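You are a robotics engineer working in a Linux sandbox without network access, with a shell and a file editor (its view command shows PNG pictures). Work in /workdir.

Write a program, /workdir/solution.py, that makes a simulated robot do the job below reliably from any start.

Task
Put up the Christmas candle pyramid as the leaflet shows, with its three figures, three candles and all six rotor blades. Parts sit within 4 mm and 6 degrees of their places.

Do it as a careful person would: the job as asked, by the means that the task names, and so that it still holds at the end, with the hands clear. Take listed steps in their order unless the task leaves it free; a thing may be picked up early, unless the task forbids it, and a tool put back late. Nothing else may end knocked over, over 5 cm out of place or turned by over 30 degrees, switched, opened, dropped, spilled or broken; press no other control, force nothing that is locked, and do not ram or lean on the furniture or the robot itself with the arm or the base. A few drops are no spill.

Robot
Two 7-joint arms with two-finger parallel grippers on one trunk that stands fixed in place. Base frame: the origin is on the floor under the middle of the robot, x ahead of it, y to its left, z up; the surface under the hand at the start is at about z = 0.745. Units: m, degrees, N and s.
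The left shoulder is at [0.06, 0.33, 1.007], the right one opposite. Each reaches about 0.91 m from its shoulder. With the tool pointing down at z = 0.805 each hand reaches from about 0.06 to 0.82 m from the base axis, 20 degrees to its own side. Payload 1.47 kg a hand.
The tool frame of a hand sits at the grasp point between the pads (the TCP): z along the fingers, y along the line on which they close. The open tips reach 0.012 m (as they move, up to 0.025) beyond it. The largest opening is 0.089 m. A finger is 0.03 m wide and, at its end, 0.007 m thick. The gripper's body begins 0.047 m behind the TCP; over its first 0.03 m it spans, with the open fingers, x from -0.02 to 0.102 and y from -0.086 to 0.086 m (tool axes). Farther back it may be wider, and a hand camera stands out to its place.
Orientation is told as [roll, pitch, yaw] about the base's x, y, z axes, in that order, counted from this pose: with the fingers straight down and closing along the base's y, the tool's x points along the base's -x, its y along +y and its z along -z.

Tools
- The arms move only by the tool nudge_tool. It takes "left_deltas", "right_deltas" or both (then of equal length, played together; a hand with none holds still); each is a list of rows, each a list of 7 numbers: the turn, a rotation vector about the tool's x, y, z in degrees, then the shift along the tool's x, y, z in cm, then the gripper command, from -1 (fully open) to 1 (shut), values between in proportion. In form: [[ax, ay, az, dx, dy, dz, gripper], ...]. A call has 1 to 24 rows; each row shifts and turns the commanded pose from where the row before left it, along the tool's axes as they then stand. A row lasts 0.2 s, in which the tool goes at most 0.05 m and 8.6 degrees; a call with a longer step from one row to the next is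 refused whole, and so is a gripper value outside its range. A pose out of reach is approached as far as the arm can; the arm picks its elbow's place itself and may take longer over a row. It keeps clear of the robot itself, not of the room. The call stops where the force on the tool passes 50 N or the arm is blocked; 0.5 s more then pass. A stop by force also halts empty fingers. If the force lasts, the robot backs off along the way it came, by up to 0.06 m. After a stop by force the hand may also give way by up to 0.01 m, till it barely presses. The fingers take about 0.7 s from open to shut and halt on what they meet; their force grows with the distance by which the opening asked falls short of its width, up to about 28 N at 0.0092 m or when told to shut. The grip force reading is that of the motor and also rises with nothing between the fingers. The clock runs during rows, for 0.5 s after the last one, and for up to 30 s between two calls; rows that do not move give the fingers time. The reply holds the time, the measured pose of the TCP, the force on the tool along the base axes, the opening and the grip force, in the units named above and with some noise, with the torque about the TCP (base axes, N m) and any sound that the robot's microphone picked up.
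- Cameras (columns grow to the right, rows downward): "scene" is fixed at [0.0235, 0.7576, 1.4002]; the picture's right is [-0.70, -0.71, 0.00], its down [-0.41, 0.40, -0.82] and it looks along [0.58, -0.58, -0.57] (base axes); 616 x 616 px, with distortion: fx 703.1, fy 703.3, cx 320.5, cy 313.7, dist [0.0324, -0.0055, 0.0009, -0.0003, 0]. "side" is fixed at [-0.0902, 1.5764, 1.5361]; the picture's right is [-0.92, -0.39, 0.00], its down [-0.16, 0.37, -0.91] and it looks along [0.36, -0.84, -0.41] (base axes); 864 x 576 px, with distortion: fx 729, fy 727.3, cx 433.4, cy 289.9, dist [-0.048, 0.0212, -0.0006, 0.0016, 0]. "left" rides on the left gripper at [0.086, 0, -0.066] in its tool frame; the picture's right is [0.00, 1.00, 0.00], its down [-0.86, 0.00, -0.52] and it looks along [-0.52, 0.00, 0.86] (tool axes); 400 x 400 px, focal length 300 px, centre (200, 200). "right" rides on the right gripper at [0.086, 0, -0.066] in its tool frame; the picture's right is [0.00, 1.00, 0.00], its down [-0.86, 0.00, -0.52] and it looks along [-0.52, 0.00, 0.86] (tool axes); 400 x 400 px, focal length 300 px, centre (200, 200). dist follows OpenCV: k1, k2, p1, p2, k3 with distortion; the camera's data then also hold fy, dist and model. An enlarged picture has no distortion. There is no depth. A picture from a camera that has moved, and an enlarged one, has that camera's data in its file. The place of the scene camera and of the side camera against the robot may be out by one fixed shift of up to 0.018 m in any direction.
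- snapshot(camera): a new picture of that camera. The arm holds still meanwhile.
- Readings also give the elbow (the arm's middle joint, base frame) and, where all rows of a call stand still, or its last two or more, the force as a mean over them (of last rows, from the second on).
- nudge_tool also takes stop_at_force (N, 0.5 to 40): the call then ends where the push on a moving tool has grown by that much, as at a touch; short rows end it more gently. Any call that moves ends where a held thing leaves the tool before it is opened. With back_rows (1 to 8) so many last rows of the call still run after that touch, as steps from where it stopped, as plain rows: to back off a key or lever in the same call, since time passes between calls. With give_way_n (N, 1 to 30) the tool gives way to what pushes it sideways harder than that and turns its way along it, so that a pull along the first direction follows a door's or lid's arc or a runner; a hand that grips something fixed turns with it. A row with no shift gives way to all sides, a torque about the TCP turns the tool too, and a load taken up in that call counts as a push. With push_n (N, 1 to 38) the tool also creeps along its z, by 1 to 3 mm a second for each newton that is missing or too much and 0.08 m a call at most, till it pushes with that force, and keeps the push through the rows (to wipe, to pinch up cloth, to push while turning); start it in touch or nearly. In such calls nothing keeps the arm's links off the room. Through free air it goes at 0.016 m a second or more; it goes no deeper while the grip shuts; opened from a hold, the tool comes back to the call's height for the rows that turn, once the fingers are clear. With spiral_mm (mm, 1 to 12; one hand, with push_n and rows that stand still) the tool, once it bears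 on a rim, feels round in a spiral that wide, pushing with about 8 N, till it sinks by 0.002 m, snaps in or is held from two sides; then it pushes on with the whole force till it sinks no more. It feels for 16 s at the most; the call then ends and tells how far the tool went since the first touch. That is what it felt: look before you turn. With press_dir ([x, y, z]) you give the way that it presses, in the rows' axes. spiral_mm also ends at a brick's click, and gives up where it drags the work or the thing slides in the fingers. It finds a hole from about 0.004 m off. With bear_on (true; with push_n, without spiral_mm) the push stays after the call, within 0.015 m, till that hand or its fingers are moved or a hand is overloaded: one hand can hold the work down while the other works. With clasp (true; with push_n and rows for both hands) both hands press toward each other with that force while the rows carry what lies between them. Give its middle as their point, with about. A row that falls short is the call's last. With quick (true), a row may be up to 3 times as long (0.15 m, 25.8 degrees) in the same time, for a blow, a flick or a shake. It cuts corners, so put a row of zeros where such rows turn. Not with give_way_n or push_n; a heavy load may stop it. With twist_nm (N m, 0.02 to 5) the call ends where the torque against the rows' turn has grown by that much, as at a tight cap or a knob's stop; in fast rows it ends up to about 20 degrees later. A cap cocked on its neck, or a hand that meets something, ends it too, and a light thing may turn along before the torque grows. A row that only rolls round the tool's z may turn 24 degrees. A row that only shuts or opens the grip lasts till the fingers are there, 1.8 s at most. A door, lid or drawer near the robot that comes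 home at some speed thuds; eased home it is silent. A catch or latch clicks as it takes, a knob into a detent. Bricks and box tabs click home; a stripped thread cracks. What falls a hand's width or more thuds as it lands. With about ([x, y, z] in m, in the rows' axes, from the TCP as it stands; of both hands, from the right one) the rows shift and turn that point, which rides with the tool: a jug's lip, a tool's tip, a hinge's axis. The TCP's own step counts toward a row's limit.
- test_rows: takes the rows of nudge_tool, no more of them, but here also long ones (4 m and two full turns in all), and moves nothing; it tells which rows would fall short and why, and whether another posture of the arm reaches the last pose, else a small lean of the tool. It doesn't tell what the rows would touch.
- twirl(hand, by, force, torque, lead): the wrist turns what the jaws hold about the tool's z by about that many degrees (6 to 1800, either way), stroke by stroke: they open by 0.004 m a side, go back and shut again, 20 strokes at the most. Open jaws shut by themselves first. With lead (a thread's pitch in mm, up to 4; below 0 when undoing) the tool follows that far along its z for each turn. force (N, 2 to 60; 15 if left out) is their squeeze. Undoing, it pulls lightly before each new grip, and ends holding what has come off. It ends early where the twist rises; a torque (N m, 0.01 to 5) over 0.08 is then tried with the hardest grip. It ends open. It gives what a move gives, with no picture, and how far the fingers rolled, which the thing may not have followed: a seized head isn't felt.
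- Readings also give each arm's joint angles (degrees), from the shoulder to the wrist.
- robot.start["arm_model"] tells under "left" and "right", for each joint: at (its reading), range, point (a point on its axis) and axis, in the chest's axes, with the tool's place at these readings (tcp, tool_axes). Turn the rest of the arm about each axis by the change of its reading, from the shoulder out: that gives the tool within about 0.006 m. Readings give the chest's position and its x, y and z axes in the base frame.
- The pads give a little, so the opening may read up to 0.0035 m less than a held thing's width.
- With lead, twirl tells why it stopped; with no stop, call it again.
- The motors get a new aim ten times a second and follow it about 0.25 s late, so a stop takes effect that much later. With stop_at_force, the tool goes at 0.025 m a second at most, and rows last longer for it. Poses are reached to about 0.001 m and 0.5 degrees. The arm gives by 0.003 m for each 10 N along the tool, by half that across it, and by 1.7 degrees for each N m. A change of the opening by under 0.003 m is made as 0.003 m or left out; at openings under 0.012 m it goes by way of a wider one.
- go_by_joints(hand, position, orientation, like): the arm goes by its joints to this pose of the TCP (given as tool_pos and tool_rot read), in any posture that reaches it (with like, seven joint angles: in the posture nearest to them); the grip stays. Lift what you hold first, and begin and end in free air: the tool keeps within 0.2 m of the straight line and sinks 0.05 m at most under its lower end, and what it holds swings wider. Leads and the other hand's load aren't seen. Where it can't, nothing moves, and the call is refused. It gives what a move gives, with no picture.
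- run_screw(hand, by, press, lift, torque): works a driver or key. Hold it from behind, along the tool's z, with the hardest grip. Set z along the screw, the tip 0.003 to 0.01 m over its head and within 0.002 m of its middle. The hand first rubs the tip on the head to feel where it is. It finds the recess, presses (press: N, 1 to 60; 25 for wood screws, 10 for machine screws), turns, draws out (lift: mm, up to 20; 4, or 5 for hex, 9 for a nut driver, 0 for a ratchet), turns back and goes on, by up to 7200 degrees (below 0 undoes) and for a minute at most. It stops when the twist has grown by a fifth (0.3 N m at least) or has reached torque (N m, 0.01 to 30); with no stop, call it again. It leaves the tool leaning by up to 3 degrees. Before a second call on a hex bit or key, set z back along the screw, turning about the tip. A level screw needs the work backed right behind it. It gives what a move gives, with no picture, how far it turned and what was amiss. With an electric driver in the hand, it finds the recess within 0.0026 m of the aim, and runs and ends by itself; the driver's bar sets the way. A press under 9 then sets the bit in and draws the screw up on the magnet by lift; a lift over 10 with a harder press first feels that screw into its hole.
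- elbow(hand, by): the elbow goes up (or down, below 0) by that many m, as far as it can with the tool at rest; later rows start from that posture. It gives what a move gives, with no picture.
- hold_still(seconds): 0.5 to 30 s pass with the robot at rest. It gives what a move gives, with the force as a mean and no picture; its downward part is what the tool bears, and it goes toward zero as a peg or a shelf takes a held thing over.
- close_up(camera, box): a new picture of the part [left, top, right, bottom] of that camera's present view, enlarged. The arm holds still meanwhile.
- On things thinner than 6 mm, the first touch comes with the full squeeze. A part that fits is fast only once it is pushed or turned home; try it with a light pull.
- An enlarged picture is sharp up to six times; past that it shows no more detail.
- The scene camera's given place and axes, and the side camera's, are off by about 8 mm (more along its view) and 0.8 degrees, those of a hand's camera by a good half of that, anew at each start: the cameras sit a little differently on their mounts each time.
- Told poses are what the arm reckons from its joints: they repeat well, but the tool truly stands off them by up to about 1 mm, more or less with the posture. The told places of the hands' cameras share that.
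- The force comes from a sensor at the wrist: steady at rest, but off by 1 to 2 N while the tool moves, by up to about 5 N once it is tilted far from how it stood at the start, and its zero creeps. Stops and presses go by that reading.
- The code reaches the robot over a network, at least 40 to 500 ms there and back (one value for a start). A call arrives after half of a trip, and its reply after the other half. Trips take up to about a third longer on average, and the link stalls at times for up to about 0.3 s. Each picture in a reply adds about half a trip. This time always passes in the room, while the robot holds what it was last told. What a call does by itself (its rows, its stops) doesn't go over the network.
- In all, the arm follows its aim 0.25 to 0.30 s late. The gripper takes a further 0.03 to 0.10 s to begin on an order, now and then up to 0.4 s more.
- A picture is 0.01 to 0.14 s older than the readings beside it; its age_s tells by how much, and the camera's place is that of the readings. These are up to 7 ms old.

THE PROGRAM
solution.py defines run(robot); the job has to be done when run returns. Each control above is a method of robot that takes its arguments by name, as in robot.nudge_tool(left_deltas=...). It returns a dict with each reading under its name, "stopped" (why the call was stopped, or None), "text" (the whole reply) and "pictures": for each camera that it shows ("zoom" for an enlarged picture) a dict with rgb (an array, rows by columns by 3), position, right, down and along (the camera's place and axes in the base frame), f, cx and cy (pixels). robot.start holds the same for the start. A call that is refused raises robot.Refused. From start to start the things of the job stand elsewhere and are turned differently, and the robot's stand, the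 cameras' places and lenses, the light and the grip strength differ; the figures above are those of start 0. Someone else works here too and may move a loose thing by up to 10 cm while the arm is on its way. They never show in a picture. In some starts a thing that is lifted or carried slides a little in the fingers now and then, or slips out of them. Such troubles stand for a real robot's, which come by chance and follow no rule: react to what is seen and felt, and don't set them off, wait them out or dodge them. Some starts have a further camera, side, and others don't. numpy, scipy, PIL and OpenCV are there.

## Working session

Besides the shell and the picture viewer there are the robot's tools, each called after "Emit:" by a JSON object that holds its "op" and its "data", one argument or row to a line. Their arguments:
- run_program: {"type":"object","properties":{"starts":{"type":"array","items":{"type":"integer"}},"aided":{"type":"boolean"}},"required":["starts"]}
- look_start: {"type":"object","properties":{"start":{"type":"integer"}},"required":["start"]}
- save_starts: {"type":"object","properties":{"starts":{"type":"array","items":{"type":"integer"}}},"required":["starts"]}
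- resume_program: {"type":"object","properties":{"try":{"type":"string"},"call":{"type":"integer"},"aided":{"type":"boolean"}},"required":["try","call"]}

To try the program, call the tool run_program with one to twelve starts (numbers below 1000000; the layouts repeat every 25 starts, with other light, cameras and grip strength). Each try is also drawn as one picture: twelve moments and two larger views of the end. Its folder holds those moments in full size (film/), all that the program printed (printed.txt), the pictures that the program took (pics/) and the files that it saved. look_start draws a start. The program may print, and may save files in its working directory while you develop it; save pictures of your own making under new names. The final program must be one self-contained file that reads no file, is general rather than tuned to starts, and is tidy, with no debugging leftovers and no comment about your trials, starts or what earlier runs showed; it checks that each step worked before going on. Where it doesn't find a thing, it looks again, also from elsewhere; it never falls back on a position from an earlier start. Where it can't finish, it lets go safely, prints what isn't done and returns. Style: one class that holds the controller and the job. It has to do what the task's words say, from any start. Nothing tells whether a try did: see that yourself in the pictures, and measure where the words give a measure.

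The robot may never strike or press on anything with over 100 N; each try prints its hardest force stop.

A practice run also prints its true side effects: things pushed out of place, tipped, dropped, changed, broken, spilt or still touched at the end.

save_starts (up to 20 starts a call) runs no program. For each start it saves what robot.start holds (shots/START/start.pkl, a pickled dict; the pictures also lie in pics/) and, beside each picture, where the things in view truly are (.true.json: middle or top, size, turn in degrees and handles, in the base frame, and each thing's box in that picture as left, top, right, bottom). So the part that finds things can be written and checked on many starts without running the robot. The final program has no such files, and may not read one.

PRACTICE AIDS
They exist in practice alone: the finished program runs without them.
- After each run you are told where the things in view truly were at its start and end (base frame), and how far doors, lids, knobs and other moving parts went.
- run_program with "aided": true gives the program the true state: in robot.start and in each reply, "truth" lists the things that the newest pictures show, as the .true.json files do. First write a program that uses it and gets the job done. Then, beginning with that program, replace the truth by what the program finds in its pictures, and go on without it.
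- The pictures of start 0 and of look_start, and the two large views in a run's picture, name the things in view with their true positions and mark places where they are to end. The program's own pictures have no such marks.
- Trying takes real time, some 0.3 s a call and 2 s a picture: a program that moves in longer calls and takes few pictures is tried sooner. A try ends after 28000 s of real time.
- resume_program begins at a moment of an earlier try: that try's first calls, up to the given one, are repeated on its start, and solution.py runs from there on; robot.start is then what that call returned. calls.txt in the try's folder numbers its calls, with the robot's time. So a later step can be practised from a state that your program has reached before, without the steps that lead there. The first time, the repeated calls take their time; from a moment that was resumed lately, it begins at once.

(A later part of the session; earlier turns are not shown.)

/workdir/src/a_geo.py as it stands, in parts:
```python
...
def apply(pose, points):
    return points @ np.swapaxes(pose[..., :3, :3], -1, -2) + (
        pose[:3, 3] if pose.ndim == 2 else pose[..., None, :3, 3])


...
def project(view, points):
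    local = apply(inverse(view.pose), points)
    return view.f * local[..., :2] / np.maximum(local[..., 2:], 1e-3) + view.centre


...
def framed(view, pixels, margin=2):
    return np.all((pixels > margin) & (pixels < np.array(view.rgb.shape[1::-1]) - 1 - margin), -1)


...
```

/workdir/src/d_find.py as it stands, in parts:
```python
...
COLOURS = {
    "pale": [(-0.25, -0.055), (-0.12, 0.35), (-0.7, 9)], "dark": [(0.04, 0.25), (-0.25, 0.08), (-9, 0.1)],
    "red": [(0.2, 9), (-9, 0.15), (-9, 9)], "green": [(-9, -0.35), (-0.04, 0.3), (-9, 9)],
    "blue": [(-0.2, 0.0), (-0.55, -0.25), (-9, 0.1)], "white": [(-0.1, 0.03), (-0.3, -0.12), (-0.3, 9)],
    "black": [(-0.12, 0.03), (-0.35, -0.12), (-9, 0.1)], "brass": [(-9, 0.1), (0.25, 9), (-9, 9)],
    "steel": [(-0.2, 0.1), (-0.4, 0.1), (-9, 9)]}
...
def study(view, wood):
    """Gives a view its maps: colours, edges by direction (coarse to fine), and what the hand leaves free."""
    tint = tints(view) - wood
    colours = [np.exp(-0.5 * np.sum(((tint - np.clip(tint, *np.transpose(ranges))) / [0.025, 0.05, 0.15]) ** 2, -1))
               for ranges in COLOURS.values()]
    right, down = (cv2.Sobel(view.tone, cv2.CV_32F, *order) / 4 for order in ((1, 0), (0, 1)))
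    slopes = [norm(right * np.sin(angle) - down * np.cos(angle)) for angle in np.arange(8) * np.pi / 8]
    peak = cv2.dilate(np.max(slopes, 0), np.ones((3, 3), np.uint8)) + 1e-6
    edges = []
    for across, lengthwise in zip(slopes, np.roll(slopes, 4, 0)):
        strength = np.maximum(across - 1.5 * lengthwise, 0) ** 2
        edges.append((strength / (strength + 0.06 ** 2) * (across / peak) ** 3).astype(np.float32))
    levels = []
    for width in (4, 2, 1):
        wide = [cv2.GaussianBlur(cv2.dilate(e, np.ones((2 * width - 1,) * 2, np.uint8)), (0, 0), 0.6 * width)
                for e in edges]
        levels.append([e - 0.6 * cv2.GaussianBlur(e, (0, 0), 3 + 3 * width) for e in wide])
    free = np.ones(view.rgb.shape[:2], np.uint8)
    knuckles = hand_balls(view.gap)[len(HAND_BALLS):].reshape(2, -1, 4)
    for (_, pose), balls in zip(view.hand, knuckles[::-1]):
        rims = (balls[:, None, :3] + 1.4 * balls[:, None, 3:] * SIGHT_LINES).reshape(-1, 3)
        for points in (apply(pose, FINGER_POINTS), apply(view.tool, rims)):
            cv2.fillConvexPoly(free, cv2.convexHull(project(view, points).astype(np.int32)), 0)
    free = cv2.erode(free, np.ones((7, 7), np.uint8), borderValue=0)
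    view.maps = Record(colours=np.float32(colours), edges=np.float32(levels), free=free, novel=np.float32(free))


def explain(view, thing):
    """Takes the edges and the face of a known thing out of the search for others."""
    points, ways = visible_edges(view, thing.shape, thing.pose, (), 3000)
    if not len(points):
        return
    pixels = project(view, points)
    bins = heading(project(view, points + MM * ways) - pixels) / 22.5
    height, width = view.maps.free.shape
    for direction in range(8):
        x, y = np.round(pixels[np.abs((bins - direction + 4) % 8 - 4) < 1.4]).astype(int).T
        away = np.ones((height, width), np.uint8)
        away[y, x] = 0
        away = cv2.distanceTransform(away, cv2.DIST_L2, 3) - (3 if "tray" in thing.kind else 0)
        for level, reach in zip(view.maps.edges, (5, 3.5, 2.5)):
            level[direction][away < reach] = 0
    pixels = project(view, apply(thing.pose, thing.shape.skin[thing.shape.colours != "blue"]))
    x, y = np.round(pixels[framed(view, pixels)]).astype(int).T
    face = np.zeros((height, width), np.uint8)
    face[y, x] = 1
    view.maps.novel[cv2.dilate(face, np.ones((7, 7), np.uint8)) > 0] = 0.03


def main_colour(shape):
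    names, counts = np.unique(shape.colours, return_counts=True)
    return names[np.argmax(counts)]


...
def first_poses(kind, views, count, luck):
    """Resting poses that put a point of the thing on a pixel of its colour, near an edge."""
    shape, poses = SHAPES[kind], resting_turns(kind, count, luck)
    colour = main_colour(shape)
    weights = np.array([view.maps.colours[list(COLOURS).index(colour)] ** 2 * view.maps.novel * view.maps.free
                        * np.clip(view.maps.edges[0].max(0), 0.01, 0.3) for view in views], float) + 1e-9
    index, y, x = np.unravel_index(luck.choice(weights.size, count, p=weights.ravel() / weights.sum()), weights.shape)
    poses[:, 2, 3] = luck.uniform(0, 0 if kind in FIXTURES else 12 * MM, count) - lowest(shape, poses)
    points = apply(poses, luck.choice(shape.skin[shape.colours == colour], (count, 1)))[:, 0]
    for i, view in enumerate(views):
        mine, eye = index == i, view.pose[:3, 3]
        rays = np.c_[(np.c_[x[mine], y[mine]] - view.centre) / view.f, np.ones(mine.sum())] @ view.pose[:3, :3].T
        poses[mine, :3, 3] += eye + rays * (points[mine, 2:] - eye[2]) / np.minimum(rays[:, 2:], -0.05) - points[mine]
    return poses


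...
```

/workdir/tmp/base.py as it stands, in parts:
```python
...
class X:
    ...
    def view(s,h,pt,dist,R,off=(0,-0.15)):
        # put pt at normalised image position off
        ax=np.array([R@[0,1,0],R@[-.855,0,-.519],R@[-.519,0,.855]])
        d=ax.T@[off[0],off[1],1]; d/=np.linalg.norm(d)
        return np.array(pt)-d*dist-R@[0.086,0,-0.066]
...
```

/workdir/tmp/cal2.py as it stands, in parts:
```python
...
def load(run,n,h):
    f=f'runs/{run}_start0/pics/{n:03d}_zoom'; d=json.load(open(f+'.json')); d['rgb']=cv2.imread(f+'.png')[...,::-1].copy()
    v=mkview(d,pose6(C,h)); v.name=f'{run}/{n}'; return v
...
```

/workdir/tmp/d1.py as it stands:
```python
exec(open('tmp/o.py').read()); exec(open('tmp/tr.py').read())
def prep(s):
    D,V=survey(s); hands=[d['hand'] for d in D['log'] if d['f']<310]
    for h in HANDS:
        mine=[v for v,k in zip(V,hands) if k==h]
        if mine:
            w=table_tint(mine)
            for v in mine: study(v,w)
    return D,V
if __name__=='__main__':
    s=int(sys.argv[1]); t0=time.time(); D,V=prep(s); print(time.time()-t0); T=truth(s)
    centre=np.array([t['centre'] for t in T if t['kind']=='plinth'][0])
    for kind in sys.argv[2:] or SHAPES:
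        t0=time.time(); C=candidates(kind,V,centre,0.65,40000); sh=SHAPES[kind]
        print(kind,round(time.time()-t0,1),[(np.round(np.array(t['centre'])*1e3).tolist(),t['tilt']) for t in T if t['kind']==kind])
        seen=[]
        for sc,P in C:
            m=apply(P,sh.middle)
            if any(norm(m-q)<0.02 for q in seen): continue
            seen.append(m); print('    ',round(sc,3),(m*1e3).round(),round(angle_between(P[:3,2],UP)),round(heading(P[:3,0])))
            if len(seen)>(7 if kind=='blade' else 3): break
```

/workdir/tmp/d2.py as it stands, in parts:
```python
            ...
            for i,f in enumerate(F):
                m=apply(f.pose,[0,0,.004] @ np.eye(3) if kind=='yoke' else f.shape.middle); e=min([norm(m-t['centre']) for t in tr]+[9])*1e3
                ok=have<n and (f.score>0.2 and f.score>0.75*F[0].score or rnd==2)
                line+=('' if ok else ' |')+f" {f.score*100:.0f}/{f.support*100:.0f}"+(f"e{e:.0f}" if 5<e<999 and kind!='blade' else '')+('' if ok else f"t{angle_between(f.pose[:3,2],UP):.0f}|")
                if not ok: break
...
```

View /workdir/tmp/a.png

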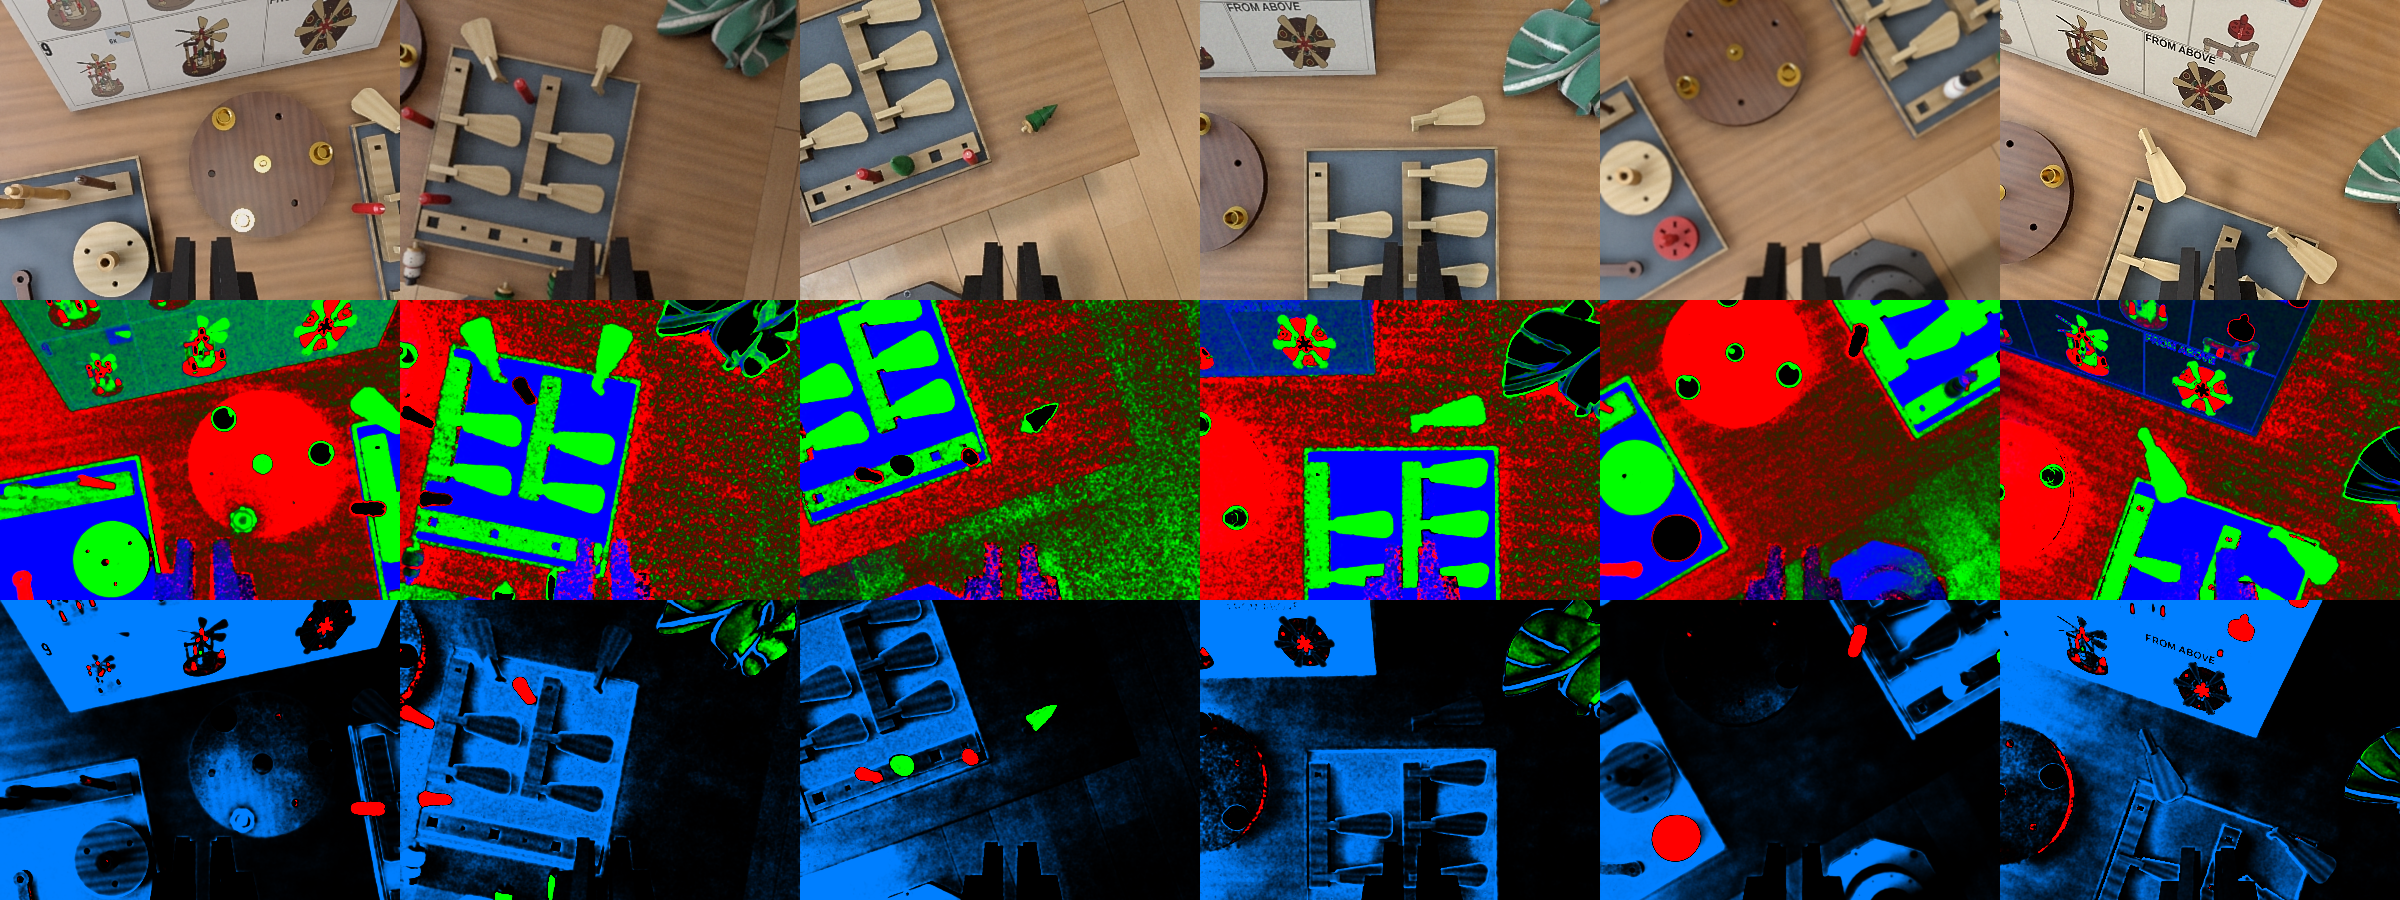

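```bash
cd /workdir; python3 - <<'E'
s=open('src/d_find.py').read()
s=s.replace('"dark": [(0.04, 0.25), (-0.25, 0.08), (-9, 0.1)]','"dark": [(0.065, 0.25), (-0.25, 0.05), (-9, -0.1)]')
s=s.replace('"white": [(-0.1, 0.03), (-0.3, -0.12), (-0.3, 9)]','"white": [(-0.07, 0.03), (-0.25, -0.12), (0.05, 9)]')
a=s.index('    pixels = project(view, apply(thing.pose, thing.shape.skin[thing.shape.colours != "blue"]))'); b=s.index('def main_colour')
s=s[:a]+'''    for colour in set(thing.shape.colours):
        pixels = project(view, apply(thing.pose, thing.shape.skin[thing.shape.colours == colour]))
        x, y = np.round(pixels[framed(view, pixels)]).astype(int).T
        face = np.zeros((height, width), np.uint8)
        face[y, x] = 1
        chances = view.maps.colours[list(COLOURS).index(colour)]
        np.minimum(chances, 1 - 0.65 * cv2.dilate(face, np.ones((7, 7), np.uint8)), chances, casting="unsafe")


'''+s[b:]
s=s.replace("free=free, novel=np.float32(free))","free=free)")
s=s.replace("** 2 * view.maps.novel * view.maps.free","** 3 * view.maps.free")
open('src/d_find.py','w').write(s)
s=open('tmp/d2.py').read()
s=s.replace("ok=have<n and (f.score>0.2 and f.score>0.75*F[0].score or rnd==2)","ok=have<n and (f.score>(0.14 if kind=='pillar' else 0.19) or rnd==2)")
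s=s.replace("[0,0,.004] @ np.eye(3) if kind=='yoke' else f.shape.middle","f.shape.middle").replace("kind!='blade'","kind not in ('blade','yoke')").replace("out[3:]","out[4:]")
open('tmp/d2.py','w').write(s)
E
export OMP_NUM_THREADS=1 OPENBLAS_NUM_THREADS=1; python3 tmp/d2.py 25 26 27 30 31 33 > tmp/o1.txt 2>&1 & python3 tmp/d2.py 36 38 40 43 46 48 > tmp/o2.txt 2>&1; wait; cat tmp/o1.txt tmp/o2.txt | sed 's/turnt.*yoke/yoke/'
```

```text
25 52 yoke 35/76 | 9/32t3|; blade 35/83 29/72 27/75 25/74 25/73 25/73; candl 33/73 30/74 30/72 | 15/31e324t29|; fir | 17/45e8t102| R | 19/45e7t106| R 19/47e11 16/38 | 16/40e420t64|; snowm 19/61 | 13/39e506t24|; pilla 15/66 14/66 | 13/64t0| R | 12/65t0| R 13/65 | 10/38e250t23|; shaft 22/57e9 | 17/49e341t104|
26 42 yoke 27/73 | 13/40t2|; blade 44/90 34/84 29/78 28/76 26/74 R 22/82 | 11/47t90|; candl 37/80 28/73 | 18/61t2| R | 18/61t2| R 17/60 | 10/46e285t105|; fir 27/57 25/64 | 20/47e306t53|; snowm 26/71 | 13/41e672t24|; pilla | 10/65t0| R | 10/63t0| R 11/64 9/31e416 9/44e303 | 9/58t0|; shaft 21/70 | 17/55e361t91|
27 41 yoke 34/75 | 16/45t14|; blade 38/84 36/79 27/73 R 27/73 26/74 25/77 | 15/48t162|; candl 30/64 23/52e9 22/56 | 16/61t1|; fir 25/54 | 18/47t90| R 20/49 | 19/42e304t50|; snowm 22/67; pilla | 12/63t0| R | 14/48e650t11| R 12/36e736 10/61 9/30e323 | 9/51t0|; shaft 20/69 | 17/53e339t70|
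30 39 yoke 30/74 | 11/36t20|; blade 39/74 34/74 32/81 30/78 26/76 R 25/73 | 21/47t16|; candl 26/70 25/62 24/64 | 18/41e10t22|; fir 27/48 20/40e406 | 20/56t113|; snowm 28/70; pilla | 11/43e423t17| R | 11/64t0| R 11/64 10/21e587 9/37e293 | 9/42e421t11|; shaft 19/55e308 | 17/49e319t90|
31 66 yoke 32/64 | 9/26t10|; blade 43/85 38/81 31/81 29/76 28/76 27/62; candl 33/70 24/77 | 18/50e12t5| R | 15/64t1| R 15/62 | 14/32e356t101|; fir 24/56e6 23/67; snowm | 19/69t3| R | 18/69t4| R 19/69 | 12/43e540t15|; pilla | 12/30e607t95| R | 13/32e612t93| R 13/52e233 12/31e608 12/29e589 | 10/29e590t20|; shaft | 18/63e11t2| R 21/48e320 | 17/65e10t2|
33 68 yoke 32/68 | 6/18t5|; blade 36/79 36/84 32/80 30/78 30/77 29/64 | 27/77t3|; candl 30/78 21/35e459 20/71e484 | 20/56e455t39|; fir 28/61 26/60 | 19/52e283t25|; snowm 21/68; pilla | 12/61t1| R | 12/62t1| R 13/62 11/37e607 11/37e604 | 11/59t0|; shaft 22/69 | 16/51e371t96|
36 55 yoke 32/73 | 9/29t8|; blade 35/77 33/83 30/81 R 29/73 28/81 23/87; candl 35/76 34/77 28/70 | 19/49e7t17|; fir 28/63 R | 15/45e441t40| R 14/36e420 | 13/52t85|; snowm 20/74 | 13/46e494t21|; pilla | 11/65t0| R | 11/65t0| R 11/68 11/27e551 10/65 | 10/42e248t28|; shaft 21/69 | 13/47e285t103|
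38 40 yoke 33/73 | 9/32t13|; blade 38/70 32/79 28/70 R 33/83 29/74 28/71 | 24/51t162|; candl 33/71 29/70 28/70 | 12/39e8t17|; fir 25/52 | 16/49t60| R | 18/51e204t17| R 16/43e201 | 15/49t62|; snowm 20/67 | 10/41e526t20|; pilla 17/64 17/60 14/59 | 13/52e209t21|; shaft 24/65 | 13/39e169t72|
40 40 yoke 33/71 | 7/20t6|; blade 39/84 38/86 35/84 32/77 31/80 31/77; candl | 19/54t0| R 19/76 | 18/57t1| R 20/54 19/62 | 14/36e507t126|; fir 29/58 24/46e17 | 20/54t2|; snowm 22/55 | 11/34e493t15|; pilla | 13/64t0| R | 13/63t1| R 9/36e361 8/32e246 8/38e241 | 7/35e365t13|; shaft 20/69 | 17/55e315t87|
43 44 yoke 32/74 | 17/46t12|; blade 41/83 34/80 34/83 33/82 32/65 32/81; candl 36/71 36/62 33/62 | 24/46e355t7|; fir 30/57 | 18/47e6t21| R | 16/43e327t49| R 20/47e6 | 18/44e326t48|; snowm 25/71 | 11/36e547t31|; pilla | 14/68t0| R | 13/69t0| R 13/69 12/33e631 10/62 | 8/44e760t90|; shaft | 18/53e10t1| R | 18/54e9t1| R 18/55e9 | 12/39e290t84|
46 61 yoke 31/72 | 9/33t9|; blade 37/87 35/88 R 26/78 26/73 25/76 23/85; candl 29/74 27/75 26/54e513 | 20/55e520t58|; fir 22/66 | 16/58t9| R | 16/56t21| R 15/45e362 | 14/58t19|; snowm 20/75 | 14/34e497t45|; pilla | 9/36e280t7| R | 11/56t1| R 12/57 9/36e872 8/31e334 | 8/30e492t14|; shaft 22/69 | 15/55e314t78|
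48 79 yoke 32/73 | 11/32t5|; blade 37/70 36/83 35/82 R 32/79 31/77 31/78; candl 30/64 28/70 26/69e449 | 21/51e464t99|; fir 31/66 R | 18/47e396t22| R 17/49e394 | 17/55t85|; snowm 22/66 | 13/42e458t32|; pilla | 11/49e669t13| R | 13/58t0| R 12/43e199 11/39e311 10/33e442 | 10/58t2|; shaft 22/67 | 14/47e558t94|
```

```bash
cd /workdir; python3 - <<'E'
import pickle,numpy as np
for s in (48,46,33):
    print(s,[(k,(P[:3,3]*1e3).round().tolist()) for k,P in pickle.load(open(f'tmp/known{s}.pkl','rb')) if k in('candle','hub','leaflet')])
E
```

```text
48 [('leaflet', [649.0, -593.0, 747.0]), ('hub', [627.0, -217.0, 753.0]), ('candle', [392.0, -442.0, 748.0]), ('candle', [285.0, -433.0, 748.0]), ('candle', [664.0, -810.0, 766.0])]
46 [('leaflet', [839.0, 82.0, 748.0]), ('hub', [513.0, 345.0, 750.0]), ('candle', [455.0, -82.0, 747.0]), ('candle', [512.0, 12.0, 748.0]), ('candle', [998.0, -49.0, 773.0])]
33 [('leaflet', [836.0, -82.0, 746.0]), ('hub', [508.0, 145.0, 751.0]), ('candle', [516.0, -187.0, 748.0]), ('candle', [978.0, -264.0, 757.0]), ('candle', [967.0, -261.0, 769.0])]
```

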